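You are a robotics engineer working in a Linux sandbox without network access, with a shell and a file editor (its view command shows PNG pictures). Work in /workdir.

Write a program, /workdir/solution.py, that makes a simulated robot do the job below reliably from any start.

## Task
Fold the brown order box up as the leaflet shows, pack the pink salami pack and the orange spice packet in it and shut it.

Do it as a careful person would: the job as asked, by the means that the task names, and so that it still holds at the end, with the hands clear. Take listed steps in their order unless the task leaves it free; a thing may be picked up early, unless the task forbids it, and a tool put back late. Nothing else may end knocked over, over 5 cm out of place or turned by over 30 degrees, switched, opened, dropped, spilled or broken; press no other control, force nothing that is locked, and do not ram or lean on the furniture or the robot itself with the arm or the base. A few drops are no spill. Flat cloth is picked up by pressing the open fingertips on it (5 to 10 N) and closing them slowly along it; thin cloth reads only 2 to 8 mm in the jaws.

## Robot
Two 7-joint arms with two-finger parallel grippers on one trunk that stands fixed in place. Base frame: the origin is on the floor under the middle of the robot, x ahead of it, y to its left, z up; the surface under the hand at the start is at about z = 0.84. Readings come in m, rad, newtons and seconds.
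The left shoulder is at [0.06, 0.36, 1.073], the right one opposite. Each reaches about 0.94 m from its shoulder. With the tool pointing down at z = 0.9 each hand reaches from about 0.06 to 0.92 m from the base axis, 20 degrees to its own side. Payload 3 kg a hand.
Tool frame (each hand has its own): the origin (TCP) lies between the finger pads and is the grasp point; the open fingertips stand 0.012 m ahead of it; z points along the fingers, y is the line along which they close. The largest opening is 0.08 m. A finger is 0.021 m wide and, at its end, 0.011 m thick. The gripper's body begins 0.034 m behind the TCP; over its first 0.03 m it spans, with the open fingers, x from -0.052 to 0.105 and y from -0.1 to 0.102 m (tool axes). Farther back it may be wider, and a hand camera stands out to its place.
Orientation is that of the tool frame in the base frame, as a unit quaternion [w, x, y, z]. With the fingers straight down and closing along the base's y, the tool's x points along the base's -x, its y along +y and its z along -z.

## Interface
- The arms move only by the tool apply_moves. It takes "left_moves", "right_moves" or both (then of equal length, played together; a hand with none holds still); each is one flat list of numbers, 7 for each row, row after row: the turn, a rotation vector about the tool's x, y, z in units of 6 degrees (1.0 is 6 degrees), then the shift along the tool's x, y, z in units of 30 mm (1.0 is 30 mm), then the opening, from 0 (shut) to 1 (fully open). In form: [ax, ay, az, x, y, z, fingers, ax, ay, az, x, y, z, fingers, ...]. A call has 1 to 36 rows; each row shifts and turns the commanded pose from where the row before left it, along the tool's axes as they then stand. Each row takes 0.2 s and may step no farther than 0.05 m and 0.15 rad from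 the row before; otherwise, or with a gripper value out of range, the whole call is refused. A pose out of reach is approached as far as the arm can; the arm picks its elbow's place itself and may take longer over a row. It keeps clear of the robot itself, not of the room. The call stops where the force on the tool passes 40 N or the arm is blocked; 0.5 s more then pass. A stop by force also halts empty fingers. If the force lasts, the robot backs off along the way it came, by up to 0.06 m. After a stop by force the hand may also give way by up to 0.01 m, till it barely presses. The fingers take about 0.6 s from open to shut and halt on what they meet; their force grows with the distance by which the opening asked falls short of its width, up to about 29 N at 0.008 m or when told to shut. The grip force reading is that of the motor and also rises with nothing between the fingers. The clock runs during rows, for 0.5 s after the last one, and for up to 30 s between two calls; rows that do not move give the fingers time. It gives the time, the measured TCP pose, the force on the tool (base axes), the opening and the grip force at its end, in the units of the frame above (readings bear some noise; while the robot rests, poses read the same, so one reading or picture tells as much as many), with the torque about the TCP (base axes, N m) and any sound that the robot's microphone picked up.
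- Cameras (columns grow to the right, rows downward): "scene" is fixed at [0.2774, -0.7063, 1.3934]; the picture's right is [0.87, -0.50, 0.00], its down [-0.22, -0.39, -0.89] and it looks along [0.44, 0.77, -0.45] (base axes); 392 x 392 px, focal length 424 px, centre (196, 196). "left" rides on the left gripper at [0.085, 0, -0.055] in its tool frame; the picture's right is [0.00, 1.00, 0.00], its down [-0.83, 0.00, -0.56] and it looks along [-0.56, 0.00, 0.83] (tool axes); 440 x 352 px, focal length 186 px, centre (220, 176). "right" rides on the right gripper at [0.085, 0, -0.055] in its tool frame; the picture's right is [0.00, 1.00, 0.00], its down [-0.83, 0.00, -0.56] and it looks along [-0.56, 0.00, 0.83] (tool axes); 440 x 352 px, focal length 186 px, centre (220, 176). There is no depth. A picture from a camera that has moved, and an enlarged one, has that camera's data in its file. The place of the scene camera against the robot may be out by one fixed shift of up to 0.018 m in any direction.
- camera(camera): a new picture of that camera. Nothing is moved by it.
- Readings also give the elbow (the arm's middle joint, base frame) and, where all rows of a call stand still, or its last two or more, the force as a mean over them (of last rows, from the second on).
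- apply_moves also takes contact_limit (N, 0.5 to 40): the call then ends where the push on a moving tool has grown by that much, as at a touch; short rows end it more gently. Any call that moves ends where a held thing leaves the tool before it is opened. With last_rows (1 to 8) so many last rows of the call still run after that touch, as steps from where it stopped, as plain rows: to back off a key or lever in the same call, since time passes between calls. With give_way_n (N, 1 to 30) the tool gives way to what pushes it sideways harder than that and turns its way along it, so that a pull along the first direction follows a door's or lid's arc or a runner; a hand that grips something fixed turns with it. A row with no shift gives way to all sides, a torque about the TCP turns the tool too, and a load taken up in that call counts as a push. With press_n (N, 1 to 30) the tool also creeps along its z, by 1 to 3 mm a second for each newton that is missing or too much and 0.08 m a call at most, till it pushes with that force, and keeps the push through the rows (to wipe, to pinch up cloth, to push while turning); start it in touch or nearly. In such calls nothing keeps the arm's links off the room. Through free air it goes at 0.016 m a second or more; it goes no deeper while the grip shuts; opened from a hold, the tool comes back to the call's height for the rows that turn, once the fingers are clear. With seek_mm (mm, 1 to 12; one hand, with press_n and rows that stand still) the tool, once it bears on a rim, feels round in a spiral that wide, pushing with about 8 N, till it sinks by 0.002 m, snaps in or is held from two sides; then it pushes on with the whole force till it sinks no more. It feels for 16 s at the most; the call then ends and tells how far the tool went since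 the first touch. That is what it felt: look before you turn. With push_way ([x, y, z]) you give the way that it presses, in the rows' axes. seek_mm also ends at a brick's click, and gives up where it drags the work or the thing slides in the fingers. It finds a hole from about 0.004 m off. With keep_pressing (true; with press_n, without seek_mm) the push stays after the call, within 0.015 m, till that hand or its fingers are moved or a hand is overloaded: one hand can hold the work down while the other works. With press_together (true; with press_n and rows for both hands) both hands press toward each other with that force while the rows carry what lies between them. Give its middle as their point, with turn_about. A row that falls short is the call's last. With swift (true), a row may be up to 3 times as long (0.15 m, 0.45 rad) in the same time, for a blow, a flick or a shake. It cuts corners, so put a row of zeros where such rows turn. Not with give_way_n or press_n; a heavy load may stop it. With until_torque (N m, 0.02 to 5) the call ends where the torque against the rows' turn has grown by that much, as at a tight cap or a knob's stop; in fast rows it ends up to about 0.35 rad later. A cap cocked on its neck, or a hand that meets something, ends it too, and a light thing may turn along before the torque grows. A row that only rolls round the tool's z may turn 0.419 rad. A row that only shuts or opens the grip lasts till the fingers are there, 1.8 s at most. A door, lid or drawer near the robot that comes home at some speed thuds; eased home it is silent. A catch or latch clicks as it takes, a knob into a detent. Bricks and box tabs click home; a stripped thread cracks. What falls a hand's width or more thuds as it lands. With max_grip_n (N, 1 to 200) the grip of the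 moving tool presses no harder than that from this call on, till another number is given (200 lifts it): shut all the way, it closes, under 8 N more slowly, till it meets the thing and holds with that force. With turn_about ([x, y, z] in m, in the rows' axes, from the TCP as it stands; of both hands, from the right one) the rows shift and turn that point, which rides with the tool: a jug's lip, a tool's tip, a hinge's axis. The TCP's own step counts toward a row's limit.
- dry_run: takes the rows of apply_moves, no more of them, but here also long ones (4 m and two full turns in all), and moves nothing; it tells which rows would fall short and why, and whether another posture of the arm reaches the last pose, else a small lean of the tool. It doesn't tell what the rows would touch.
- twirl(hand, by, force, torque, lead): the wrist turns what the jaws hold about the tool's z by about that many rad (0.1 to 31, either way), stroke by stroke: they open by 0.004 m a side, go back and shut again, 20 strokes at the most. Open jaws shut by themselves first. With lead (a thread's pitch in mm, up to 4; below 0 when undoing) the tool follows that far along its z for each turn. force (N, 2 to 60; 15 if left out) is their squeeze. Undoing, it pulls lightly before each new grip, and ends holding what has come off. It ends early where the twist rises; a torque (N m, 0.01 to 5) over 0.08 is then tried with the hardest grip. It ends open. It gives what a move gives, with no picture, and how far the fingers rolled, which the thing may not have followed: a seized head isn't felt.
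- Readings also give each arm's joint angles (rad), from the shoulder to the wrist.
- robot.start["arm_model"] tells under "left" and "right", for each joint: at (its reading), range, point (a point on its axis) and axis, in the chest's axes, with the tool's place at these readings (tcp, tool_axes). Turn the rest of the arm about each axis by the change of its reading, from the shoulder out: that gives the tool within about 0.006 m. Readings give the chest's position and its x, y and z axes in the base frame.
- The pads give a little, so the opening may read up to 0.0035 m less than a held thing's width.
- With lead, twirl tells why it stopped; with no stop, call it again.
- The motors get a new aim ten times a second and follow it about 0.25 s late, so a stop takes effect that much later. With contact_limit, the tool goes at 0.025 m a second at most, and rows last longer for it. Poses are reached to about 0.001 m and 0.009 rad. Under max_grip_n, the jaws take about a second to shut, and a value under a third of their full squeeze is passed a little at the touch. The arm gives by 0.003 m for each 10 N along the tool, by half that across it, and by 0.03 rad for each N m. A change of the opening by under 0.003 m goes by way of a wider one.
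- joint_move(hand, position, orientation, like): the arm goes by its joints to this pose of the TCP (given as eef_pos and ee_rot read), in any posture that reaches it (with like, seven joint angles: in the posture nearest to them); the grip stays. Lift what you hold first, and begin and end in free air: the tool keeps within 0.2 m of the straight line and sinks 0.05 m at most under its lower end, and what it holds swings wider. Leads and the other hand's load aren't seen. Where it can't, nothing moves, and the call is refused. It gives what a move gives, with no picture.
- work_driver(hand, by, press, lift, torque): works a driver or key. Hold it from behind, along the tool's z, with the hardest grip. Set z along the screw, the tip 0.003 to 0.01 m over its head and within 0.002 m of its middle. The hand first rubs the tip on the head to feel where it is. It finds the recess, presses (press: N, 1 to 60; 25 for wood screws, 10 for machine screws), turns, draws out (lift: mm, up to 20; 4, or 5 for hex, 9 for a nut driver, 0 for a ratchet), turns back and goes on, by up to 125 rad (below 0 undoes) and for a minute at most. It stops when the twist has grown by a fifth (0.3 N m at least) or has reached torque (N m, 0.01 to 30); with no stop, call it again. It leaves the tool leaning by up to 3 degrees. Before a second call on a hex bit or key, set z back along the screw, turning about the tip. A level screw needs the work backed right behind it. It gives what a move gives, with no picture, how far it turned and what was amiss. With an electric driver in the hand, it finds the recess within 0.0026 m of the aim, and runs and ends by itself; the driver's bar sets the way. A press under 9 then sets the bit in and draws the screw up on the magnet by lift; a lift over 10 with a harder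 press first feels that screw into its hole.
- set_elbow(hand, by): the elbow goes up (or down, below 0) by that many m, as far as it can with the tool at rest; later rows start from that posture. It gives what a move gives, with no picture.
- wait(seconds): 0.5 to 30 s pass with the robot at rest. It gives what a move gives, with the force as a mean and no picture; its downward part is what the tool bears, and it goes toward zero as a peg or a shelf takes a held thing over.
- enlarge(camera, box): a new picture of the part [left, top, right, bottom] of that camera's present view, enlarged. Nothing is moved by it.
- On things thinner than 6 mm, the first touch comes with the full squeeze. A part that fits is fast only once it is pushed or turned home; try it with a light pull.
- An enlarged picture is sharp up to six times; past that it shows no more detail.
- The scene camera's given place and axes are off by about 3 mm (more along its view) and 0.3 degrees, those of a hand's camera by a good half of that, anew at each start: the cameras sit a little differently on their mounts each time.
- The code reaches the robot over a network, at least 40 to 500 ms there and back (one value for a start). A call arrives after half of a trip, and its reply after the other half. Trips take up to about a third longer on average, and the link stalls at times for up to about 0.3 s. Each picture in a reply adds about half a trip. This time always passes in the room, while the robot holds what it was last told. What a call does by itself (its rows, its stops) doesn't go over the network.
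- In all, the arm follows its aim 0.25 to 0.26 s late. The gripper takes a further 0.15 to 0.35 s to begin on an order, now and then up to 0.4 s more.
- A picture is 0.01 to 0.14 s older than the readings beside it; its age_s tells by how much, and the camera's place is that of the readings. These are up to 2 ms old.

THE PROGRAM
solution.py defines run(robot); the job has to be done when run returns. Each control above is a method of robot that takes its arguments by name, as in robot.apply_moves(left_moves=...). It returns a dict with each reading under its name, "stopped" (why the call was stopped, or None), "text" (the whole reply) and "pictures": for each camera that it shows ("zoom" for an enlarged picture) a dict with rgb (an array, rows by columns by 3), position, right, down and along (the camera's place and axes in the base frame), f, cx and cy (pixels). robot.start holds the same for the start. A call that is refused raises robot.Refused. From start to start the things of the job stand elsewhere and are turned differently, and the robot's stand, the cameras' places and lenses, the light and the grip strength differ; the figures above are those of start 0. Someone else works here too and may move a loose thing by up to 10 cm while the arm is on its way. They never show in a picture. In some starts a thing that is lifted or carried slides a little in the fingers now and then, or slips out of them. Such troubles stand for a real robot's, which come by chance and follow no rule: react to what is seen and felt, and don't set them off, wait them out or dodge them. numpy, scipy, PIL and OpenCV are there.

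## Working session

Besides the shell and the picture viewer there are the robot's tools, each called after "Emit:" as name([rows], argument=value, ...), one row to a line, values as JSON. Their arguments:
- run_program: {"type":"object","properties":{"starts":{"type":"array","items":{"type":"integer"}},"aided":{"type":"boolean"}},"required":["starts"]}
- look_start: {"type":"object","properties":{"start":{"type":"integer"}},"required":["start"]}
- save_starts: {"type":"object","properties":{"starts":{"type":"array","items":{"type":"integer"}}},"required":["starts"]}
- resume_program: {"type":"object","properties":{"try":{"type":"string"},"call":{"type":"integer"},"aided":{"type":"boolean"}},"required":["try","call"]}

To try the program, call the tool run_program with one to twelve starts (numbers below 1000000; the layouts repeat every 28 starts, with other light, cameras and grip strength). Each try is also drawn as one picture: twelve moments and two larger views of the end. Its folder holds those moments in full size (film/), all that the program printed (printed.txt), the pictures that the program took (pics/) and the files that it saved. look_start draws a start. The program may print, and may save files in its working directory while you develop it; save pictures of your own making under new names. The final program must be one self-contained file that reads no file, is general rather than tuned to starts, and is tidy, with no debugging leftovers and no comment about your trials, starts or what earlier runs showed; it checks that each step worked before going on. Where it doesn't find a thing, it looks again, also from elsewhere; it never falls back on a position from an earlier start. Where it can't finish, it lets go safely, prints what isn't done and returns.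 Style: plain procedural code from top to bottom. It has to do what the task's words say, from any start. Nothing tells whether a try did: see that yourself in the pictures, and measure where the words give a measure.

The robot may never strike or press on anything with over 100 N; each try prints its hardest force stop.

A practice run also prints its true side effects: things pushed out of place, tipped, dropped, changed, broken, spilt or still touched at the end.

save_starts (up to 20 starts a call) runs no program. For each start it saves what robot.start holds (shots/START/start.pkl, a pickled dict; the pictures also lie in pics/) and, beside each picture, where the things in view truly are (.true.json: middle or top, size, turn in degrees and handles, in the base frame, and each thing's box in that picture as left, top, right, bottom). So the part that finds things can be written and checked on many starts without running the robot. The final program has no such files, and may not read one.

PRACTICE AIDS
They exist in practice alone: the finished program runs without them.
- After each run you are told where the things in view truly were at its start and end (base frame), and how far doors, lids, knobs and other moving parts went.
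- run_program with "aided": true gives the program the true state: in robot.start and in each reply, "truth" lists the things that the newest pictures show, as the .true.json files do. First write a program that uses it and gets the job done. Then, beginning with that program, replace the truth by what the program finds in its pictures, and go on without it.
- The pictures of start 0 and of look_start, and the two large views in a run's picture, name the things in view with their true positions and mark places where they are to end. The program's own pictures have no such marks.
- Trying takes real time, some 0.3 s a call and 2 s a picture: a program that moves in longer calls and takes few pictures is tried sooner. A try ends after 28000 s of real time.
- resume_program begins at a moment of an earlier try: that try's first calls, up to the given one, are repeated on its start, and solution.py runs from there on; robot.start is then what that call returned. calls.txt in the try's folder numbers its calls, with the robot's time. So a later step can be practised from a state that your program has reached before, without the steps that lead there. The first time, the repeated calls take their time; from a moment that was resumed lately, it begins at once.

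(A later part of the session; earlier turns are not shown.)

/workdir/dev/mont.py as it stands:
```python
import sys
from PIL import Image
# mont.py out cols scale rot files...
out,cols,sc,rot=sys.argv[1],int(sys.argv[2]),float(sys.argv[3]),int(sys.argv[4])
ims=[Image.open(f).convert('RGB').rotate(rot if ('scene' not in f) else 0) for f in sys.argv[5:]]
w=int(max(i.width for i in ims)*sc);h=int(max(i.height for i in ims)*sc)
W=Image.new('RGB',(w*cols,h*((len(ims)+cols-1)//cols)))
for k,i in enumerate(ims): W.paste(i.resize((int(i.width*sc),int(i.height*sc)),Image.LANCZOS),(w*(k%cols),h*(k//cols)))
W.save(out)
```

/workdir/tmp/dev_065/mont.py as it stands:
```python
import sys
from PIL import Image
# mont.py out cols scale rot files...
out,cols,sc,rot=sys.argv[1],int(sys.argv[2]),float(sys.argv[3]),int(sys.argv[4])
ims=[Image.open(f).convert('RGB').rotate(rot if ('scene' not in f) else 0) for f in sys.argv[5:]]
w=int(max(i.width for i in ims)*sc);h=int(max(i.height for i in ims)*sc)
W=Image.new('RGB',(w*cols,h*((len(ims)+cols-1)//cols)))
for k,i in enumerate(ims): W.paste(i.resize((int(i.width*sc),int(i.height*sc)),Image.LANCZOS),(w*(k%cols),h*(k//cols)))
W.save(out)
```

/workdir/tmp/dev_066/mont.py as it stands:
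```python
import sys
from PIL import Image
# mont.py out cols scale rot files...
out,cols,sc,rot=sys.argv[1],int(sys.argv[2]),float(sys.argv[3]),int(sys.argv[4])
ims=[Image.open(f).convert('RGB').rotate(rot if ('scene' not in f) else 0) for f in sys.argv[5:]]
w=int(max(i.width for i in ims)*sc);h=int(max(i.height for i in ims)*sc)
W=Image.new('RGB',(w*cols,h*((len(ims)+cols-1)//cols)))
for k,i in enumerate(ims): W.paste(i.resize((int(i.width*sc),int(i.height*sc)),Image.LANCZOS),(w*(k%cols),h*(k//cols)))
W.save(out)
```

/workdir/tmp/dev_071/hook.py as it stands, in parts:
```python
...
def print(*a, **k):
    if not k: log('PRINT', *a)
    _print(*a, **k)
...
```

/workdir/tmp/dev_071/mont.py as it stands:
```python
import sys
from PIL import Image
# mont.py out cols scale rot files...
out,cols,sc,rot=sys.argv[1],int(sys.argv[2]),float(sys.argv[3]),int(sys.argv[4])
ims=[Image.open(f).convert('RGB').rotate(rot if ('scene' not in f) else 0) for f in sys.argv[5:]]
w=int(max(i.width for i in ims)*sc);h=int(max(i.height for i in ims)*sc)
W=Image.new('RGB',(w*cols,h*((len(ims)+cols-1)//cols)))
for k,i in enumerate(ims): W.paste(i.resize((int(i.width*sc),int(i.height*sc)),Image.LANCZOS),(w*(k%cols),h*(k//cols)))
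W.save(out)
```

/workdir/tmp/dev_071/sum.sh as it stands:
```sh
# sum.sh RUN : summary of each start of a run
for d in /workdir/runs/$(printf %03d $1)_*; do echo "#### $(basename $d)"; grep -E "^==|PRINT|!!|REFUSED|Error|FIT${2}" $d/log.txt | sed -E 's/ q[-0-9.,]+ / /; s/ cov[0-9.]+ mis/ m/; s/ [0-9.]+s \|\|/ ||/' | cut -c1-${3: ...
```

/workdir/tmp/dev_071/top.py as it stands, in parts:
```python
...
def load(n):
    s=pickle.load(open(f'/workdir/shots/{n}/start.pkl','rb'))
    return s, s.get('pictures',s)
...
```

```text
truly, parts that move: brown order box left front ear turns from 90 (shut) to 0 (open) degrees: -0 at the start, -31.3 to 165.8 on the way, 89.4 at the end; brown order box front wall turns from 90 (shut) to 0 (open) degrees: 0 at the start, 0 to 150.7 on the way, 90.8 at the end; brown order box left outer wall turns from 90 (shut) to 0 (open) degrees: -0 at the start, -1.4 to 90.4 on the way, 89.5 at the end; brown order box left wall top turns from 90 (shut) to 0 (open) degrees: -0 at the start, -0 to 92.5 on the way, 90.2 at the end; brown order box left inner wall turns from 90 (shut) to 0 (open) degrees: -0 at the start, -0 to 110.6 on the way, 89.1 at the end; brown order box right front ear turns from 90 (shut) to 0 (open) degrees: -0 at the start, -31.3 to 162 on the way, 89.4 at the end; brown order box left back ear turns from 90 (shut) to 0 (open) degrees: 0 at the start, -3 to 161.7 on the way, 89.4 at the end; brown order box right outer wall turns from 90 (shut) to 0 (open) degrees: -0 at the start, -0.2 to 90.4 on the way, 89.5 at the end
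The box is folded, packed and shut.

start 107: the program ran to its end; ended at 820 s after 402 calls; force stops 0; side effects: none; picture: runs/073_start107/film.png
truly, at the start (base frame, m): brown order box middle [0.713, 0.236, 0.841], turned -64.0 degrees; pink salami pack middle [0.757, -0.214, 0.853], turned -177.0 degrees; brown order box inside top [0.717, 0.238, 0.843], turned -64.0 degrees; orange spice packet middle [0.751, -0.296, 0.852], turned 174.0 degrees; brown order box front wall middle [0.645, 0.202, 0.841], turned to 0.0 degrees (shut 90.0, open 0.0); brown order box left front ear middle [0.6, 0.297, 0.841], turned to -0.0 degrees (shut 90.0, open 0.0); brown order box left outer wall middle [0.661, 0.343, 0.841], turned to -0.0 degrees (shut 90.0, open 0.0); brown order box left wall top middle [0.646, 0.373, 0.841], turned to -0.0 degrees (shut 90.0, open 0.0); brown order box back wall middle [0.783, 0.27, 0.841], turned to -0.0 degrees (shut 90.0, open 0.0); brown order box right front ear middle [0.692, 0.109, 0.841], turned to -0.0 degrees (shut 90.0, open 0.0); brown order box left back ear middle [0.735, 0.364, 0.841], turned to 0.0 degrees (shut 90.0, open 0.0); brown order box left inner wall middle [0.632, 0.403, 0.841], turned to -0.0 degrees (shut 90.0, open 0.0); brown order box right outer wall middle [0.766, 0.129, 0.841], turned to -0.0 degrees (shut 90.0, open 0.0); brown order box right back ear middle [0.827, 0.175, 0.841], turned to 0.0 degrees (shut 90.0, open 0.0); brown order box right wall top middle [0.78, 0.099, 0.841], turned to -0.0 degrees (shut 90.0, open 0.0); brown order box lid middle [0.85, 0.303, 0.841], turned to -0.0 degrees (shut 90.0, open 0.0)
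truly, at the end (base frame, m): brown order box left wall top middle [0.669, 0.188, 0.902], turned to 91.5 degrees (shut 90.0, open 0.0); brown order box right wall top middle [0.67, 0.017, 0.902], turned to 90.4 degrees (shut 90.0, open 0.0); brown order box left outer wall middle [0.669, 0.191, 0.872], turned to 89.5 degrees (shut 90.0, open 0.0); brown order box left lid wing middle [0.672, 0.179, 0.878], turned to 91.1 degrees (shut 90.0, open 0.0); brown order box right outer wall middle [0.67, 0.014, 0.872], turned to 89.5 degrees (shut 90.0, open 0.0); brown order box left inner wall middle [0.669, 0.184, 0.873], turned to 87.8 degrees (shut 90.0, open 0.0); brown order box right inner wall middle [0.67, 0.021, 0.873], turned to 88.9 degrees (shut 90.0, open 0.0); brown order box lid middle [0.671, 0.103, 0.9], turned to 93.0 degrees (shut 90.0, open 0.0); brown order box back wall middle [0.716, 0.103, 0.872], turned to 89.8 degrees (shut 90.0, open 0.0); brown order box front wall middle [0.623, 0.102, 0.872], turned to 90.7 degrees (shut 90.0, open 0.0); small steel tray middle [0.757, -0.254, 0.846], turned 179.0 degrees; order box leaflet middle [0.97, -0.156, 0.973], turned -90.0 degrees
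truly, parts that move: brown order box front wall turns from 90 (shut) to 0 (open) degrees: 0 at the start, -0.1 to 150.8 on the way, 90.7 at the end; brown order box left front ear turns from 90 (shut) to 0 (open) degrees: -0 at the start, -31.7 to 164.6 on the way, 89.4 at the end; brown order box left outer wall turns from 90 (shut) to 0 (open) degrees: -0 at the start, -1.4 to 90.4 on the way, 89.5 at the end; brown order box left wall top turns from 90 (shut) to 0 (open) degrees: -0 at the start, -0 to 94.2 on the way, 91.5 at the end; brown order box back wall turns from 90 (shut) to 0 (open) degrees: -0 at the start, -0 to 137.7 on the way, 89.8 at the end; brown order box right front ear turns from 90 (shut) to 0 (open) degrees: -0 at the start, -31.7 to 165.5 on the way, 89.4 at the end; brown order box left back ear turns from 90 (shut) to 0 (open) degrees: 0 at the start, -2.6 to 160.8 on the way, 89.4 at the end; brown order box left inner wall turns from 90 (shut) to 0 (open) degrees: -0 at the start, -0.1 to 110.5 on the way, 87.8 at the end
The box is folded, packed and shut.

start 47: the program ran to its end; ended at 767 s after 408 calls; force stops 0; side effects: none; picture: runs/073_start47/film.png
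truly, at the start (base frame, m): brown order box middle [0.618, 0.208, 0.841], turned -53.0 degrees; pink salami pack middle [0.68, -0.15, 0.853], turned 89.0 degrees; brown order box inside top [0.621, 0.211, 0.843], turned -53.0 degrees; orange spice packet middle [0.599, -0.138, 0.852], turned 80.0 degrees; brown order box left outer wall middle [0.547, 0.304, 0.841], turned to -0.0 degrees (shut 90.0, open 0.0); brown order box left wall top middle [0.527, 0.331, 0.841], turned to -0.0 degrees (shut 90.0, open 0.0); brown order box left front ear middle [0.495, 0.247, 0.841], turned to -0.0 degrees (shut 90.0, open 0.0); brown order box left back ear middle [0.616, 0.338, 0.841], turned to 0.0 degrees (shut 90.0, open 0.0); brown order box left inner wall middle [0.507, 0.357, 0.841], turned to -0.0 degrees (shut 90.0, open 0.0); small steel tray middle [0.64, -0.147, 0.846], turned 85.0 degrees; brown order box front wall middle [0.556, 0.162, 0.841], turned to 0.0 degrees (shut 90.0, open 0.0); brown order box back wall middle [0.68, 0.254, 0.841], turned to -0.0 degrees (shut 90.0, open 0.0); order box leaflet middle [0.877, -0.165, 0.973], turned -90.0 degrees; brown order box left lid wing middle [0.681, 0.378, 0.841], turned to 0.0 degrees (shut 90.0, open 0.0); brown order box lid middle [0.74, 0.299, 0.841], turned to -0.0 degrees (shut 90.0, open 0.0); brown order box right front ear middle [0.62, 0.079, 0.841], turned to -0.0 degrees (shut 90.0, open 0.0)
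truly, at the end (base frame, m): brown order box left wall top middle [0.579, 0.275, 0.902], turned to 90.8 degrees (shut 90.0, open 0.0); brown order box right wall top middle [0.582, 0.105, 0.903], turned to 89.6 degrees (shut 90.0, open 0.0); brown order box left outer wall middle [0.579, 0.278, 0.872], turned to 89.5 degrees (shut 90.0, open 0.0); brown order box right outer wall middle [0.582, 0.101, 0.872], turned to 89.5 degrees (shut 90.0, open 0.0); brown order box left inner wall middle [0.579, 0.271, 0.873], turned to 88.5 degrees (shut 90.0, open 0.0); brown order box right inner wall middle [0.582, 0.108, 0.873], turned to 89.8 degrees (shut 90.0, open 0.0); brown order box lid middle [0.581, 0.19, 0.9], turned to 91.8 degrees (shut 90.0, open 0.0); small steel tray middle [0.64, -0.147, 0.846], turned 85.0 degrees; brown order box front wall middle [0.534, 0.189, 0.872], turned to 89.2 degrees (shut 90.0, open 0.0); order box leaflet middle [0.877, -0.165, 0.973], turned -90.0 degrees
truly, parts that move: brown order box left outer wall turns from 90 (shut) to 0 (open) degrees: -0 at the start, -1.4 to 90.3 on the way, 89.5 at the end; brown order box left wall top turns from 90 (shut) to 0 (open) degrees: -0 at the start, -0 to 93.5 on the way, 90.8 at the end; brown order box left front ear turns from 90 (shut) to 0 (open) degrees: -0 at the start, -31.5 to 166.9 on the way, 89.4 at the end; brown order box left back ear turns from 90 (shut) to 0 (open) degrees: 0 at the start, -2.9 to 159.3 on the way, 89.4 at the end; brown order box left inner wall turns from 90 (shut) to 0 (open) degrees: -0 at the start, -0 to 110.4 on the way, 88.5 at the end; brown order box front wall turns from 90 (shut) to 0 (open) degrees: 0 at the start, -0.5 to 150.8 on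 the way, 89.2 at the end; brown order box back wall turns from 90 (shut) to 0 (open) degrees: -0 at the start, -0 to 137.9 on the way, 91.2 at the end; brown order box left lid wing turns from 90 (shut) to 0 (open) degrees: 0 at the start, -0.4 to 172 on the way, 90.6 at the end
The box is folded, packed and shut.

start 48: the program ran to its end; ended at 776 s after 408 calls; force stops 0; side effects: none; picture: runs/073_start48/film.png
truly, at the start (base frame, m): brown order box middle [0.639, 0.192, 0.841], turned -93.0 degrees; pink salami pack middle [0.704, -0.237, 0.853], turned 81.0 degrees; brown order box inside top [0.643, 0.192, 0.843], turned -93.0 degrees; orange spice packet middle [0.625, -0.213, 0.852], turned 72.0 degrees; small steel tray middle [0.665, -0.228, 0.846], turned 77.0 degrees; brown order box front wall middle [0.562, 0.196, 0.841], turned to 0.0 degrees (shut 90.0, open 0.0); order box leaflet middle [0.877, -0.215, 0.973], turned -90.0 degrees; brown order box right front ear middle [0.558, 0.091, 0.841], turned to -0.0 degrees (shut 90.0, open 0.0); brown order box left front ear middle [0.569, 0.301, 0.841], turned to -0.0 degrees (shut 90.0, open 0.0); brown order box right inner wall middle [0.629, 0.007, 0.841], turned to -0.0 degrees (shut 90.0, open 0.0); brown order box right outer wall middle [0.632, 0.073, 0.841], turned to -0.0 degrees (shut 90.0, open 0.0); brown order box left outer wall middle [0.645, 0.311, 0.841], turned to -0.0 degrees (shut 90.0, open 0.0); brown order box right wall top middle [0.631, 0.039, 0.841], turned to -0.0 degrees (shut 90.0, open 0.0); brown order box back wall middle [0.716, 0.188, 0.841], turned to -0.0 degrees (shut 90.0, open 0.0); brown order box left wall top middle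 [0.647, 0.345, 0.841], turned to -0.0 degrees (shut 90.0, open 0.0); brown order box right back ear middle [0.708, 0.083, 0.841], turned to 0.0 degrees (shut 90.0, open 0.0)
truly, at the end (base frame, m): brown order box middle [0.582, 0.186, 0.841], turned -91.0 degrees; brown order box left wall top middle [0.583, 0.271, 0.903], turned to 89.6 degrees (shut 90.0, open 0.0); brown order box right wall top middle [0.581, 0.101, 0.903], turned to 88.6 degrees (shut 90.0, open 0.0); brown order box left outer wall middle [0.583, 0.274, 0.872], turned to 89.5 degrees (shut 90.0, open 0.0); brown order box left inner wall middle [0.583, 0.267, 0.873], turned to 89.8 degrees (shut 90.0, open 0.0); brown order box right outer wall middle [0.581, 0.097, 0.872], turned to 89.5 degrees (shut 90.0, open 0.0); brown order box right inner wall middle [0.581, 0.105, 0.873], turned to 90.7 degrees (shut 90.0, open 0.0); brown order box lid middle [0.584, 0.186, 0.9], turned to 93.3 degrees (shut 90.0, open 0.0); brown order box back wall middle [0.628, 0.185, 0.872], turned to 89.6 degrees (shut 90.0, open 0.0); brown order box front wall middle [0.536, 0.186, 0.872], turned to 90.9 degrees (shut 90.0, open 0.0); small steel tray middle [0.665, -0.228, 0.846], turned 77.0 degrees; order box leaflet middle [0.877, -0.215, 0.973], turned -90.0 degrees
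truly, parts that move: brown order box front wall turns from 90 (shut) to 0 (open) degrees: 0 at the start, 0 to 150.5 on the way, 90.9 at the end; brown order box right front ear turns from 90 (shut) to 0 (open) degrees: -0 at the start, -30.6 to 167.6 on the way, 89.4 at the end; brown order box left front ear turns from 90 (shut) to 0 (open) degrees: -0 at the start, -30.6 to 168 on the way, 89.4 at the end; brown order box right inner wall turns from 90 (shut) to 0 (open) degrees: -0 at the start, -0 to 111.4 on the way, 90.7 at the end; brown order box right outer wall turns from 90 (shut) to 0 (open) degrees: -0 at the start, -0.2 to 90.4 on the way, 89.5 at the end; brown order box left outer wall turns from 90 (shut) to 0 (open) degrees: -0 at the start, -1.5 to 90.3 on the way, 89.5 at the end; brown order box right wall top turns from 90 (shut) to 0 (open) degrees: -0 at the start, -0 to 92.8 on the way, 88.6 at the end; brown order box back wall turns from 90 (shut) to 0 (open) degrees: -0 at the start, -0 to 138.2 on the way, 89.6 at the end
The box is folded, packed and shut.

start 52: the program ran to its end; ended at 899 s after 417 calls; force stops 0; side effects: none; picture: runs/073_start52/film.png
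truly, at the start (base frame, m): brown order box middle [0.679, 0.269, 0.841], turned -87.0 degrees; pink salami pack middle [0.675, -0.131, 0.853], turned 68.0 degrees; brown order box inside top [0.683, 0.269, 0.843], turned -87.0 degrees; orange spice packet middle [0.604, -0.09, 0.852], turned 59.0 degrees; small steel tray middle [0.639, -0.113, 0.846], turned 64.0 degrees; order box leaflet middle [0.877, -0.115, 0.973], turned -90.0 degrees; brown order box left front ear middle [0.599, 0.37, 0.841], turned to -0.0 degrees (shut 90.0, open 0.0); brown order box left wall top middle [0.673, 0.421, 0.841], turned to -0.0 degrees (shut 90.0, open 0.0); brown order box left outer wall middle [0.674, 0.388, 0.841], turned to -0.0 degrees (shut 90.0, open 0.0); brown order box left inner wall middle [0.671, 0.454, 0.841], turned to -0.0 degrees (shut 90.0, open 0.0); brown order box front wall middle [0.603, 0.265, 0.841], turned to 0.0 degrees (shut 90.0, open 0.0); brown order box right inner wall middle [0.688, 0.083, 0.841], turned to -0.0 degrees (shut 90.0, open 0.0); brown order box left back ear middle [0.75, 0.377, 0.841], turned to 0.0 degrees (shut 90.0, open 0.0); brown order box right wall top middle [0.686, 0.116, 0.841], turned to -0.0 degrees (shut 90.0, open 0.0); brown order box back wall middle [0.756, 0.272, 0.841], turned to -0.0 degrees (shut 90.0, open 0.0); brown order box right front ear middle [0.609, 0.16, 0.841], turned to -0.0 degrees (shut 90.0, open 0.0)
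truly, at the end (base frame, m): brown order box middle [0.578, 0.184, 0.841], turned -88.0 degrees; brown order box left wall top middle [0.574, 0.269, 0.902], turned to 91.7 degrees (shut 90.0, open 0.0); brown order box right wall top middle [0.581, 0.099, 0.903], turned to 90.2 degrees (shut 90.0, open 0.0); brown order box left outer wall middle [0.574, 0.273, 0.872], turned to 89.5 degrees (shut 90.0, open 0.0); brown order box left lid wing middle [0.577, 0.26, 0.878], turned to 92.1 degrees (shut 90.0, open 0.0); brown order box right outer wall middle [0.581, 0.096, 0.872], turned to 89.5 degrees (shut 90.0, open 0.0); brown order box right lid wing middle [0.583, 0.108, 0.878], turned to 91.2 degrees (shut 90.0, open 0.0); brown order box left inner wall middle [0.574, 0.265, 0.873], turned to 87.6 degrees (shut 90.0, open 0.0); brown order box right inner wall middle [0.581, 0.103, 0.873], turned to 89.2 degrees (shut 90.0, open 0.0); small steel tray middle [0.639, -0.113, 0.846], turned 64.0 degrees; brown order box lid middle [0.578, 0.184, 0.9], turned to 92.2 degrees (shut 90.0, open 0.0); brown order box back wall middle [0.624, 0.186, 0.872], turned to 90.7 degrees (shut 90.0, open 0.0); brown order box front wall middle [0.531, 0.182, 0.872], turned to 89.7 degrees (shut 90.0, open 0.0); order box leaflet middle [0.877, -0.115, 0.973], turned -90.0 degrees
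truly, parts that move: brown order box left front ear turns from 90 (shut) to 0 (open) degrees: -0 at the start, -31.2 to 165.1 on the way, 89.4 at the end; brown order box left wall top turns from 90 (shut) to 0 (open) degrees: -0 at the start, -0 to 94.4 on the way, 91.7 at the end; brown order box left outer wall turns from 90 (shut) to 0 (open) degrees: -0 at the start, -1.4 to 90.4 on the way, 89.5 at the end; brown order box left inner wall turns from 90 (shut) to 0 (open) degrees: -0 at the start, -0 to 109.9 on the way, 87.6 at the end; brown order box front wall turns from 90 (shut) to 0 (open) degrees: 0 at the start, 0 to 150.7 on the way, 89.7 at the end; brown order box right inner wall turns from 90 (shut) to 0 (open) degrees: -0 at the start, -0 to 111 on the way, 89.2 at the end; brown order box left back ear turns from 90 (shut) to 0 (open) degrees: 0 at the start, -3.7 to 162.1 on the way, 89.4 at the end; brown order box right wall top turns from 90 (shut) to 0 (open) degrees: -0 at the start, -0 to 95.8 on the way, 90.2 at the end
The box is folded, packed and shut.

start 53: the program ran to its end; ended at 856 s after 433 calls; force stops 0; side effects: none; picture: runs/073_start53/film.png
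truly, at the start (base frame, m): brown order box middle [0.739, 0.231, 0.841], turned 35.0 degrees; pink salami pack middle [0.662, -0.193, 0.853], turned 143.0 degrees; brown order box inside top [0.737, 0.234, 0.843], turned 35.0 degrees; orange spice packet middle [0.605, -0.251, 0.852], turned 134.0 degrees; brown order box left lid wing middle [0.571, 0.3, 0.841], turned to 0.0 degrees (shut 90.0, open 0.0); brown order box left back ear middle [0.61, 0.233, 0.841], turned to 0.0 degrees (shut 90.0, open 0.0); brown order box left inner wall middle [0.586, 0.125, 0.841], turned to -0.0 degrees (shut 90.0, open 0.0); brown order box left wall top middle [0.613, 0.144, 0.841], turned to -0.0 degrees (shut 90.0, open 0.0); brown order box lid middle [0.653, 0.356, 0.841], turned to -0.0 degrees (shut 90.0, open 0.0); brown order box tuck flap middle [0.612, 0.415, 0.841], turned to -0.0 degrees (shut 90.0, open 0.0); small steel tray middle [0.636, -0.223, 0.846], turned 139.0 degrees; brown order box left outer wall middle [0.641, 0.163, 0.841], turned to -0.0 degrees (shut 90.0, open 0.0); brown order box back wall middle [0.695, 0.294, 0.841], turned to -0.0 degrees (shut 90.0, open 0.0); order box leaflet middle [0.877, -0.165, 0.973], turned -90.0 degrees; brown order box left front ear middle [0.695, 0.109, 0.841], turned to -0.0 degrees (shut 90.0, open 0.0); brown order box right lid wing middle [0.734, 0.412, 0.841], turned to 0.0 degrees (shut 90.0, open 0.0)
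truly, at the end (base frame, m): brown order box middle [0.584, 0.188, 0.841], turned -92.0 degrees; brown order box left wall top middle [0.587, 0.273, 0.903], turned to 90.2 degrees (shut 90.0, open 0.0); brown order box right wall top middle [0.582, 0.103, 0.903], turned to 89.3 degrees (shut 90.0, open 0.0); brown order box left outer wall middle [0.587, 0.276, 0.872], turned to 89.5 degrees (shut 90.0, open 0.0); brown order box left inner wall middle [0.587, 0.269, 0.873], turned to 89.2 degrees (shut 90.0, open 0.0); brown order box right outer wall middle [0.582, 0.099, 0.872], turned to 89.5 degrees (shut 90.0, open 0.0); brown order box right inner wall middle [0.582, 0.106, 0.873], turned to 90.0 degrees (shut 90.0, open 0.0); brown order box lid middle [0.587, 0.188, 0.9], turned to 93.6 degrees (shut 90.0, open 0.0); brown order box back wall middle [0.631, 0.186, 0.872], turned to 89.3 degrees (shut 90.0, open 0.0); brown order box front wall middle [0.539, 0.189, 0.872], turned to 91.2 degrees (shut 90.0, open 0.0); small steel tray middle [0.636, -0.223, 0.846], turned 139.0 degrees; order box leaflet middle [0.877, -0.165, 0.973], turned -90.0 degrees
truly, parts that move: brown order box left lid wing turns from 90 (shut) to 0 (open) degrees: 0 at the start, -0.4 to 172 on the way, 90.7 at the end; brown order box left back ear turns from 90 (shut) to 0 (open) degrees: 0 at the start, -2.8 to 161.3 on the way, 89.4 at the end; brown order box left inner wall turns from 90 (shut) to 0 (open) degrees: -0 at the start, -0.2 to 111.1 on the way, 89.2 at the end; brown order box left wall top turns from 90 (shut) to 0 (open) degrees: -0 at the start, -0.4 to 93.1 on the way, 90.2 at the end; brown order box lid turns from 90 (shut) to 0 (open) degrees: -0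 at the start, -95.5 to 93.7 on the way, 93.6 at the end; brown order box tuck flap turns from 90 (shut) to 0 (open) degrees: -0 at the start, -5.9 to 114.1 on the way, 85.8 at the end; brown order box left outer wall turns from 90 (shut) to 0 (open) degrees: -0 at the start, -1.4 to 90.4 on the way, 89.5 at the end; brown order box back wall turns from 90 (shut) to 0 (open) degrees: -0 at the start, -0 to 137.9 on the way, 89.3 at the end
The box is folded, packed and shut.

start 55: the program ran to its end; ended at 746 s after 400 calls; force stops 0; side effects: none; picture: runs/073_start55/film.png
truly, at the start (base frame, m): brown order box middle [0.614, 0.18, 0.841], turned -77.0 degrees; pink salami pack middle [0.618, -0.15, 0.853], turned -100.0 degrees; brown order box inside top [0.618, 0.181, 0.843], turned -77.0 degrees; orange spice packet middle [0.696, -0.175, 0.852], turned -109.0 degrees; small steel tray middle [0.657, -0.16, 0.846], turned -104.0 degrees; brown order box left wall top middle [0.581, 0.329, 0.841], turned to -0.0 degrees (shut 90.0, open 0.0); brown order box left inner wall middle [0.574, 0.361, 0.841], turned to -0.0 degrees (shut 90.0, open 0.0); brown order box left outer wall middle [0.588, 0.296, 0.841], turned to -0.0 degrees (shut 90.0, open 0.0); brown order box left front ear middle [0.518, 0.266, 0.841], turned to -0.0 degrees (shut 90.0, open 0.0); order box leaflet middle [0.877, -0.165, 0.973], turned -90.0 degrees; brown order box left back ear middle [0.665, 0.299, 0.841], turned to 0.0 degrees (shut 90.0, open 0.0); brown order box front wall middle [0.54, 0.163, 0.841], turned to 0.0 degrees (shut 90.0, open 0.0); brown order box left lid wing middle [0.741, 0.31, 0.841], turned to 0.0 degrees (shut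 90.0, open 0.0); brown order box back wall middle [0.69, 0.197, 0.841], turned to -0.0 degrees (shut 90.0, open 0.0); brown order box right inner wall middle [0.655, -0.002, 0.841], turned to -0.0 degrees (shut 90.0, open 0.0); brown order box right wall top middle [0.648, 0.031, 0.841], turned to -0.0 degrees (shut 90.0, open 0.0)
truly, at the end (base frame, m): brown order box middle [0.585, 0.187, 0.841], turned -92.0 degrees; brown order box left wall top middle [0.587, 0.272, 0.903], turned to 88.5 degrees (shut 90.0, open 0.0); brown order box right wall top middle [0.582, 0.101, 0.903], turned to 88.5 degrees (shut 90.0, open 0.0); brown order box left outer wall middle [0.587, 0.275, 0.872], turned to 89.5 degrees (shut 90.0, open 0.0); brown order box left inner wall middle [0.587, 0.268, 0.873], turned to 90.8 degrees (shut 90.0, open 0.0); brown order box right outer wall middle [0.582, 0.098, 0.872], turned to 89.5 degrees (shut 90.0, open 0.0); brown order box right inner wall middle [0.582, 0.105, 0.873], turned to 90.9 degrees (shut 90.0, open 0.0); brown order box lid middle [0.587, 0.186, 0.9], turned to 93.6 degrees (shut 90.0, open 0.0); brown order box back wall middle [0.631, 0.185, 0.872], turned to 89.3 degrees (shut 90.0, open 0.0); brown order box front wall middle [0.539, 0.188, 0.872], turned to 91.2 degrees (shut 90.0, open 0.0); small steel tray middle [0.657, -0.16, 0.846], turned -104.0 degrees; order box leaflet middle [0.877, -0.165, 0.973], turned -90.0 degrees
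truly, parts that move: brown order box left wall top turns from 90 (shut) to 0 (open) degrees: -0 at the start, -0 to 91.4 on the way, 88.5 at the end; brown order box left inner wall turns from 90 (shut) to 0 (open) degrees: -0 at the start, -0 to 107.5 on the way, 90.8 at the end; brown order box left outer wall turns from 90 (shut) to 0 (open) degrees: -0 at the start, -1.4 to 90.4 on the way, 89.5 at the end; brown order box left front ear turns from 90 (shut) to 0 (open) degrees: -0 at the start, -31.9 to 168.6 on the way, 89.4 at the end; brown order box left back ear turns from 90 (shut) to 0 (open) degrees: 0 at the start, -2.8 to 159.6 on the way, 89.4 at the end; brown order box front wall turns from 90 (shut) to 0 (open) degrees: 0 at the start, -0.3 to 150.9 on the way, 91.2 at the end; brown order box left lid wing turns from 90 (shut) to 0 (open) degrees: 0 at the start, -0.7 to 172 on the way, 91.6 at the end; brown order box back wall turns from 90 (shut) to 0 (open) degrees: -0 at the start, -0 to 137.9 on the way, 89.3 at the end
The box is folded, packed and shut.
```

```bash
cd /workdir; mkdir -p tmp/dev_073; cp dev/p*.py tmp/dev_073/; grep -H "!!\|PRINT\|REFUSED" runs/073_*/log.txt | grep -v "heard: click'\]$" | grep -v "folded, packed" | sed -E 's/runs.073_//; s/.log.txt//; s/ q[-0-9.,]+ / /' | cut -c1-230; python3 - <<'EOF'
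import json,glob
seen=set()
for f in sorted(glob.glob('/workdir/shots/1/pics/*.true.json')):
    d=json.load(open(f)); d=d['things'] if isinstance(d,dict) else d
    for t in d:
        if t['name'] in seen or t['name'].startswith('brown order box '): continue
        seen.add(t['name']); print(t['name'],t.get('centre'),t.get('yaw'),t.get('size'))
EOF
ls -d runs/*_start1; python3 dev/mont.py tmp/m.png 3 1 0 shots/1/pics/000_scene.png shots/1/pics/000_left.png shots/1/pics/000_right.png
```

```text
start107: 385 sink_tuck:1494 L -21,-5,76.1 F1,-0,1 w64.4 |  !! ['stopped in row 1 (left hand): the held thing left the tool; the commanded pose is now the measured one']
start107: 388 sink_tuck:1494 L -21,-7,75.4 F-0,1,3 w59.7 |  !! ['stopped in row 1 (left hand): the held thing left the tool; the commanded pose is now the measured one']
start53: 419 sink_tuck:1494 L -21,-7,75.5 F-1,0,0 w61.7 |  !! ['stopped in row 1 (left hand): the held thing left the tool; the commanded pose is now the measured one']
start92: 394 pack:1401 R 233,31,92.5 F-1,-1,-0 w15.1 |  !! ['stopped in row 6 (right hand): the held thing left the tool; the commanded pose is now the measured one']
start92:PRINT pack_spice: the right hand was stopped: stopped in row 6 (right hand): the held thing left the tool; the commanded pose is now the measured one
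brown order box [0.251, 0.674, 0.841] -41.0 [0.176, 0.093, 0.003]
pink salami pack [0.594, 0.234, 0.853] -36.0 [0.11, 0.048, 0.018]
orange spice packet [0.65, 0.294, 0.852] -45.0 [0.085, 0.046, 0.017]
small steel tray [0.619, 0.264, 0.846] -40.0 [0.17, 0.17, 0.012]
order box leaflet [0.737, 0.503, 0.973] -45.0 [0.42, 0.193, 0.265]
runs/066_start1
```

View /workdir/tmp/m.png

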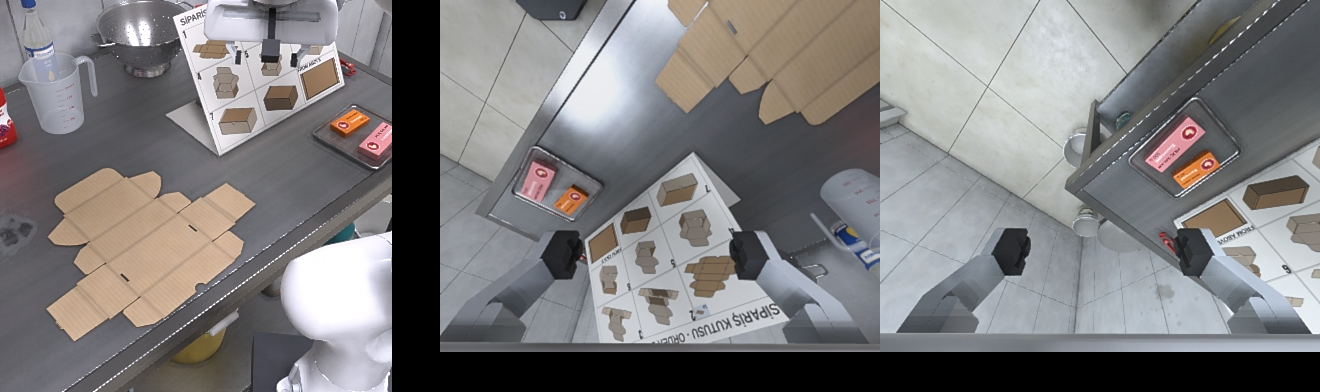

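```bash
cd /workdir; cat dev/kin.py; echo ------; cat dev/arm.py; echo ------; cat dev/two.py; echo -----; cat tmp/g3.py; echo ----; cut -c1-200 runs/066_start1/log.txt | head -60
```

```text
"""offline reach / hand-hand clearance check of the steps: kin.py EDGE TRAY_Y LEAFLET_Y [BEARING]"""
exec(open('/workdir/dev/two.py').read())
import traceback,os
Q={}; REP={}
def where():
    f=[s for s in traceback.extract_stack() if s.name not in ('move','grip','push','where','goto','sink_to','swing_to','push_till_felt','<module>','go_near','take_view','look','<listcomp>')]
    return f[-1].name if f else '?'
def goto(hand,pose,free=False):
    q,e=arm.ik(NAME[hand],pose[0]/1000,pose[1],Q[hand],25); 
    if e>2e-3:
        for q0 in ([0,0.6,0.3*hand,1.3,0,1.2,q[6]],[-0.3*hand,1.0,0.9*hand,1.3,-0.8*hand,0.9,q[6]]):
            q2,e2=arm.ik(NAME[hand],pose[0]/1000,pose[1],q0,60)
            if e2<e-1e-3: q,e=q2,e2
    Q[hand]=q
    r=REP.setdefault((STEP,where(),NAME[hand][0]+('*' if free else '')),dict(err=0,j4=9,j6=9,gap=(999,'',''),leaf=999))
    r['err']=max(r['err'],e*1000); r['j4']=min(r['j4'],q[3]); r['j6']=min(r['j6'],q[5]); r['gap']=min(r['gap'],gap(Q[LEFT],Q[RIGHT]))
    P=cloud(NAME[hand],q)[0]; p=P[:,:3]@rot_z(scene['bearing']); z=p[:,2]-840
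    dx=scene['leaflet'][0]+0.35*np.clip(z,0,300)-p[:,0]; dy=p[:,1]-scene['leaflet'][1]
    r['leaf']=min(r['leaf'],(np.maximum(np.maximum(dx,dy),z-300)-P[:,3]).min())
    if os.environ.get('V')==where(): print(STEP,NAME[hand][0],np.round(to_box(pose[0]+12*pose[1][:,2])),np.round(q,1),gap(Q[LEFT],Q[RIGHT]),'cam',np.round(to_box(pose[0]+pose[1]@[110,0,-60])))
    reading[hand].update(place=pose[0].copy(),axes=pose[1],opening=pose[2],joints=q)
def move(robot,hand,*poses,slack=12,**k):
    for pose in poses:
        a=aim[hand]; spin=spin_between(a[1],pose[1]); n=int(np.ceil(max(1,np.linalg.norm(pose[0]-a[0])/50,np.linalg.norm(spin)/15)))
        for t in np.linspace(0,1,n+1)[1:]: goto(hand,(a[0]+(pose[0]-a[0])*t,a[1]@turned(spin*t),pose[2]),slack>50)
        aim[hand]=pose
    reading[hand]['force']=np.zeros(3)
def swing_to(robot,hand,pose,posture):
    Q[hand]=arm.ik(NAME[hand],pose[0]/1000,pose[1],posture,80)[0]; goto(hand,pose); aim[hand]=pose
def push_till_felt(robot,hand,force,way,**k): reading[hand]['force']=-force*(rot_z(state['yaw'])@way)+3*UP
def resync(hand): pass
def sink_to(robot,hand,pose): move(robot,hand,pose)
def require(c,t): pass
def take_view(robot,hand,pose=None):
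    if pose is not None: go_near(robot,hand,pose)
def fit_box(views,expected):
    state.update(expected)
    if STEP=='prepare_right_wing' and expected: state['lid']=-35
    if STEP=='prepare_left_wing' and expected: state['lid']=-35
    if STEP=='prepare_tuck': state['lid']=-40
def search_packet(robot,name): return {n:(scene[n]+[80*(n!=name),0],PDIR) for n in PACKETS}
def find_packets(view): return {}
def lies_in_box(robot,name,top): take_view(robot,RIGHT,view_pose(box_origin(), state['yaw'], 30, 330)); return True
class R: Refused=KeyError
edge,ty,ly=map(float,sys.argv[1:4]); scene.update(edge=edge,tray=np.array([edge+140,ty]),leaflet=np.array([edge+250,ly]),bearing=float(sys.argv[4]) if sys.argv[4:] else 0); PDIR=-60
for n in PACKETS: scene[n]=rot_z(scene['bearing'])[:2,:2]@scene['tray']
state.update(dict.fromkeys(CREASES,0)); state.update(zip(('x','y','yaw'),ready_place())); print('ready',np.round(ready_place()),'work',np.round(work_place(340)),np.round(work_place(240)))
for h in BOTH:
    Q[h]=np.array(arm.AM[NAME[h]]['at']); p,Rr,_,_=arm.fk(NAME[h],Q[h]); aim[h]=(p*1000,Rr,80); reading[h]=dict(place=p*1000,axes=Rr,opening=80,force=np.zeros(3),joints=Q[h])
STEP='start'; park(R,RIGHT); go_near(R,LEFT,watch_pose(LEFT))
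for step in STEPS[3:]:
    STEP=step.__name__; step(R)
for k,r in REP.items():
    if (r['err']>2 and '*' not in k[2]) or r['gap'][0]<25 or r['j6']<0.12 or r['leaf']<15 or (r['j4']<0.75 and '*' not in k[2]): print(*k,'err %.0f j4 %.2f j6 %.2f'%(r['err'],r['j4'],r['j6']),r['gap'],'leaf %.0f'%r['leaf'])
------
import numpy as np,pickle
from scipy.spatial.transform import Rotation as Rot
s=pickle.load(open('/workdir/shots/14/start.pkl','rb'));AM=s['arm_model'];CH=np.array(s['chest position'])
def fk(h,q):
    m=AM[h];R=np.eye(3);t=CH.copy();P=[];A=[]
    for i in range(7):
        p=np.array(m['point'][i]);a=np.array(m['axis'][i]);a=a/np.linalg.norm(a)
        P.append(R@p+t);A.append(R@a)
        r=Rot.from_rotvec(a*(q[i]-m['at'][i])).as_matrix()
        t=t+R@(p-r@p);R=R@r
    return R@np.array(m['tcp'])+t,R@np.array(m['tool_axes']).T,np.array(P),np.array(A)
def ik(h,p,R,q0,it=60):
    q=np.array(q0,float);lim=np.array(AM[h]['range'])
    for k in range(it):
        tp,tR,P,A=fk(h,q)
        e=np.r_[p-tp,0.3*Rot.from_matrix(R@tR.T).as_rotvec()]
        if np.linalg.norm(e)<2e-4: break
        J=np.r_[np.cross(A,tp-P).T,0.3*A.T]
        n=np.linalg.norm(e); e=e*min(1,0.05/n)
        q=np.clip(q+J.T@np.linalg.solve(J@J.T+1e-4*np.eye(6),e),lim[:,0],lim[:,1])
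    tp,tR,P,A=fk(h,q)
    return q,np.linalg.norm(np.r_[p-tp,0.3*Rot.from_matrix(R@tR.T).as_rotvec()])
def spheres(h,q):
    tp,tR,P,A=fk(h,q);out=[]
    f=A[4]*np.sign(A[4]@(P[4]-P[3]));b=A[5]*(1 if h=='right' else -1);z=tR[:,2]
    def cap(a,c,r,name):
        for t in np.linspace(0,1,max(2,int(np.linalg.norm(c-a)/0.015))): out.append((*(a+(c-a)*t),r,name))
    cap(P[3]-.06*A[3],P[3]+.06*A[3],.06,4);cap(P[4]-.31*f,P[4]-.21*f,.06,5)
    cap(P[4]-.2*f+.07*b,P[4]-.04*f+.08*b,.03,5.5);cap(P[4]+.07*b,P[4]+.071*b,.05,5.7)
    cap(P[4]-.01*b,P[4]+.05*b,.05,6);cap(tp-.26*z,tp-.14*z,.045,7)
    return np.array(out)
def gap(ql,qr):
    a=spheres('left',ql);b=spheres('right',qr)
    d=np.linalg.norm(a[:,None,:3]-b[None,:,:3],axis=2)-a[:,None,3]-b[None,:,3]
    i,j=np.unravel_index(d.argmin(),d.shape);return d[i,j]*1000,a[i,4],b[j,4]
------
"""hand/arm clearance between the two arms"""
import glob,sys
sys.path.insert(0,'/workdir/dev')
exec(''.join(open(f).read()+'\n' for f in sorted(glob.glob('/workdir/dev/p[1-5]_*.py'))))
import arm
BOX={'body':(-22,22,-102,102,46,120),'block':(-52,-30,-25,25,52,95),'cam':(72,110,-15,15,60,97),'stalk':(30,80,-5,5,78,110)}
def cloud(h,q):
    tp,tR,_,_=arm.fk(h,q); P=[];N=[]
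    for n,b in BOX.items():
        g=np.stack(np.meshgrid(*[np.linspace(b[2*i],b[2*i+1],max(2,int((b[2*i+1]-b[2*i])/10))) for i in range(3)]),-1).reshape(-1,3)
        g[:,2]=12-g[:,2]; P.append(np.c_[g@tR.T+tp*1000,np.zeros(len(g))]); N+=[n]*len(g)
    s=arm.spheres(h,q); P.append(s[:,:4]*1000); N+=[str(x) for x in s[:,4]]
    return np.vstack(P),N
def gap(ql,qr):
    (a,na),(b,nb)=cloud('left',ql),cloud('right',qr)
    d=np.linalg.norm(a[:,None,:3]-b[None,:,:3],axis=2)-a[:,None,3]-b[None,:,3]; i,j=np.unravel_index(d.argmin(),d.shape); return round(d[i,j]),na[i],nb[j]
def solve(hand,pose,q0):
    q,e=arm.ik(NAME[hand],pose[0]/1000,pose[1],q0); assert e<3e-3,e; return q
scene.update(height=840.,bearing=0.)
-----
exec(open('/workdir/tmp/g1.py').read().split('for s in')[0])
def record(fn,*a):
    P=[]
    g=globals(); keep={k:g[k] for k in ('move','pinch','grip')}
    def mv(robot,hand,*poses,**k):
        P.extend(poses); aim[hand]=poses[-1]
    g.update(move=mv,pinch=lambda *a:None,grip=lambda *a,**k:None)
    fn(None,*a); g.update(keep); return P
for s in (8,25,27,10):
    d=pickle.load(open(f'runs/069_start{s}/at_prepare_left_wing.pkl','rb')); state.update(d['state']); scene.update(d['scene'])
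    ql,qr=d['reading'][LEFT]['joints'],d['reading'][RIGHT]['joints']
    P=record(fold_wing,LEFT); L=path(LEFT,P,ql)
    P2=record(fold_tuck); L2=path(LEFT,P2,ql)
    print(s,round(state['x']),round(state['y']))
    for lean,v in ((30,-16),(20,-16),(38,-16),(45,-16),(38,-22)):
        pose=put([85,v,36],tool(-90,lean),30)
        r=path(RIGHT,[backed_off(pose,60,60),pose],qr)[-1]
        G=[gap(q,r) for q in L[10::2]]; G2=[gap(q,r) for q in L2[::3]]
        print('  ',lean,v,np.round(r,1),[g[0] for g in G],min(G),'| tuck',min(G2))
    pose=put([87,-6,63],tool(0,40),56,(3,0,12)); r=path(RIGHT,[backed_off(pose,60,60),pose],qr)[-1]
    G=[gap(q,r) for q in L[10::2]]; print('   top',[g[0] for g in G],min(G))
----
== survey call 0 t=0 real 0s
 4 go_near:536 R 940,-768,287.7 F0,1,-1 w80.1  |  | box 3,-2,1
 6 go_near:536 L -46,9,315.7 F0,-0,0 w80.0  |  | box 3,-2,1
 FIT1 l 248,672,-40.9  cov0.96 mis0.07 0.1s || err -3.0,-2.3,0.1 
 10 feel_counter_top:607 L -31,-3,17.4 F0,1,0 w4.7  |  | box 1,4,-0
 12 feel_counter_top:608 L -30,-3,2.8 F0,-0,2 w4.7  |  | box 1,4,-0
 14 feel_counter_top:608 L -30,-3,2.8 F1,-2,6 w4.7  |  | box 1,4,-0
 16 feel_counter_top:610 L -30,-4,99.7 F-0,0,0 w4.7  |  | box 1,4,-0
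 18 feel_counter_edge:618 L 55,-112,104.9 F-1,-0,-0 w4.7  |  | box 1,4,-0 !! ["left OOR: row 5 (row 5: the arm would meet the robot's body; short by 0.03 m and 0.105 rad)"]
PRINT survey: the left hand cannot reach its place
 20 ease_off:504 R 921,-783,287.6 F0,-0,0 w80.1  |  | box 1,4,-0
 22 let_go:1437 R 921,-784,287.5 F-0,0,0 w80.1  |  | box 1,4,-0
 24 let_go:1441 R 919,-784,337.5 F0,1,-0 w80.1  |  | box 1,4,-0
 26 ease_off:504 L 55,-112,104.9 F-0,0,0 w4.7  |  | box 1,4,-0
 28 let_go:1437 L 55,-112,104.9 F0,-0,0 w21.1  |  | box 1,4,-0
 30 let_go:1441 L -153,131,206.6 F0,0,0 w21.1  |  | box 1,4,-0
 34 go_near:536 R 546,-222,241.3 F1,1,0 w80.1  |  | box -2,1,-0
 36 swing_to:475 R 546,-223,239.6 F1,-1,-0 w80.1  |  | box -2,1,-0
 40 go_near:536 R 913,-790,290.6 F0,-0,0 w80.1  |  | box -2,1,-0
 42 go_near:536 L -50,10,317.0 F-0,1,-0 w80.2  |  | box -2,1,-0
 FIT2 l 248,671,-41.0  cov0.97 mis0.07 0.4s || err -2.3,-2.6,-0.0 
 46 feel_counter_top:607 L -31,3,16.1 F1,-0,0 w4.1  |  | box 0,4,0
 48 feel_counter_top:608 L -32,3,3.0 F-0,-0,1 w4.1  |  | box 0,4,0
 50 feel_counter_top:608 L -31,3,3.0 F-0,-1,6 w4.1  |  | box 0,4,0
 52 feel_counter_top:610 L -31,3,102.2 F1,-0,-0 w4.1  |  | box 0,4,0
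 54 feel_counter_edge:618 L 68,-123,105.7 F1,0,0 w4.1  |  | box 0,4,0 !! ['left OOR: row 5 (row 5: joint 2, 4 at its end (1 is at the shoulder); short by 0.012 m and 0.035 rad)']
PRINT survey: the left hand cannot reach its place
 56 ease_off:504 R 917,-784,290.5 F-0,-0,-0 w80.1  |  | box 0,4,0
 58 let_go:1437 R 917,-784,290.5 F0,-0,0 w80.1  |  | box 0,4,0
 60 let_go:1441 R 916,-785,341.3 F-0,0,-0 w80.1  |  | box 0,4,0
 62 ease_off:504 L 68,-123,105.8 F0,0,-0 w4.1  |  | box 0,4,0
 64 let_go:1437 L 68,-123,105.8 F0,0,0 w19.9  |  | box 0,4,0
 66 let_go:1441 L -155,133,206.9 F-0,-0,-0 w19.9  |  | box 0,4,0
 70 go_near:536 R 551,-222,239.9 F0,-1,-0 w80.1  |  | box -2,1,-0
 74 go_near:536 R 915,-783,285.1 F0,-0,-1 w80.1  |  | box -2,1,-0
 76 go_near:536 L -49,7,314.9 F-0,1,1 w79.8  |  | box -2,1,-0
 78 swing_to:475 L -48,9,315.3 F0,0,1 w79.8  |  | box -2,1,-0
 FIT3 l 248,672,-41.0  cov0.96 mis0.07 0.6s || err -2.5,-2.3,0.0 
 82 feel_counter_top:607 L -30,1,16.5 F-1,0,0 w3.1  |  | box 0,3,-0
 84 feel_counter_top:608 L -31,1,3.2 F0,-1,2 w3.1  |  | box 1,4,-0
 86 feel_counter_top:608 L -31,1,3.2 F-0,-2,6 w2.9  |  | box 0,4,-0
 88 feel_counter_top:610 L -31,1,102.2 F1,-0,0 w3.1  |  | box 1,4,-0
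 90 feel_counter_edge:618 L 67,-123,107.6 F-1,-1,-1 w3.1  |  | box 1,4,-0 !! ['left OOR: row 5 (row 5: joint 2, 4 at its end (1 is at the shoulder); short by 0.013 m and 0.035 rad)']
PRINT survey: the left hand cannot reach its place
 92 ease_off:504 R 919,-779,285.1 F-0,-0,-0 w80.1  |  | box 1,4,-0
 94 let_go:1437 R 919,-779,285.1 F-0,0,-0 w80.1  |  | box 1,4,-0
 96 let_go:1441 R 918,-781,336.7 F1,0,-1 w80.1  |  | box 1,4,-0
 98 ease_off:504 L 68,-123,107.7 F-0,-0,-0 w3.1  |  | box 1,4,-0
 100 let_go:1437 L 68,-123,107.7 F0,-0,0 w19.0  |  | box 1,4,-0
 102 let_go:1441 L -150,134,208.6 F0,-0,0 w19.0  |  | box 0,3,-0
  scene {'height': 840.0, 'bearing': 0.0, 'salami pack': [590.8, 231.8], 'spice packet': [645.1, 290.3]} mount [0.0, 0.0, 0.0, 0.0, 0.0, 0.0, 0.0, 0.0, 0.0, 0.0, 0.0, 0.0] blur 0.00
PRINT Not done: survey, lay blank ready, calibrate, raise back wall, fold front wall, build right side, open lid wide, build left side, prepare right wing, prepare left wing, prepare tuck, pack salami
== end call 103 t=138.3 real 168s
```

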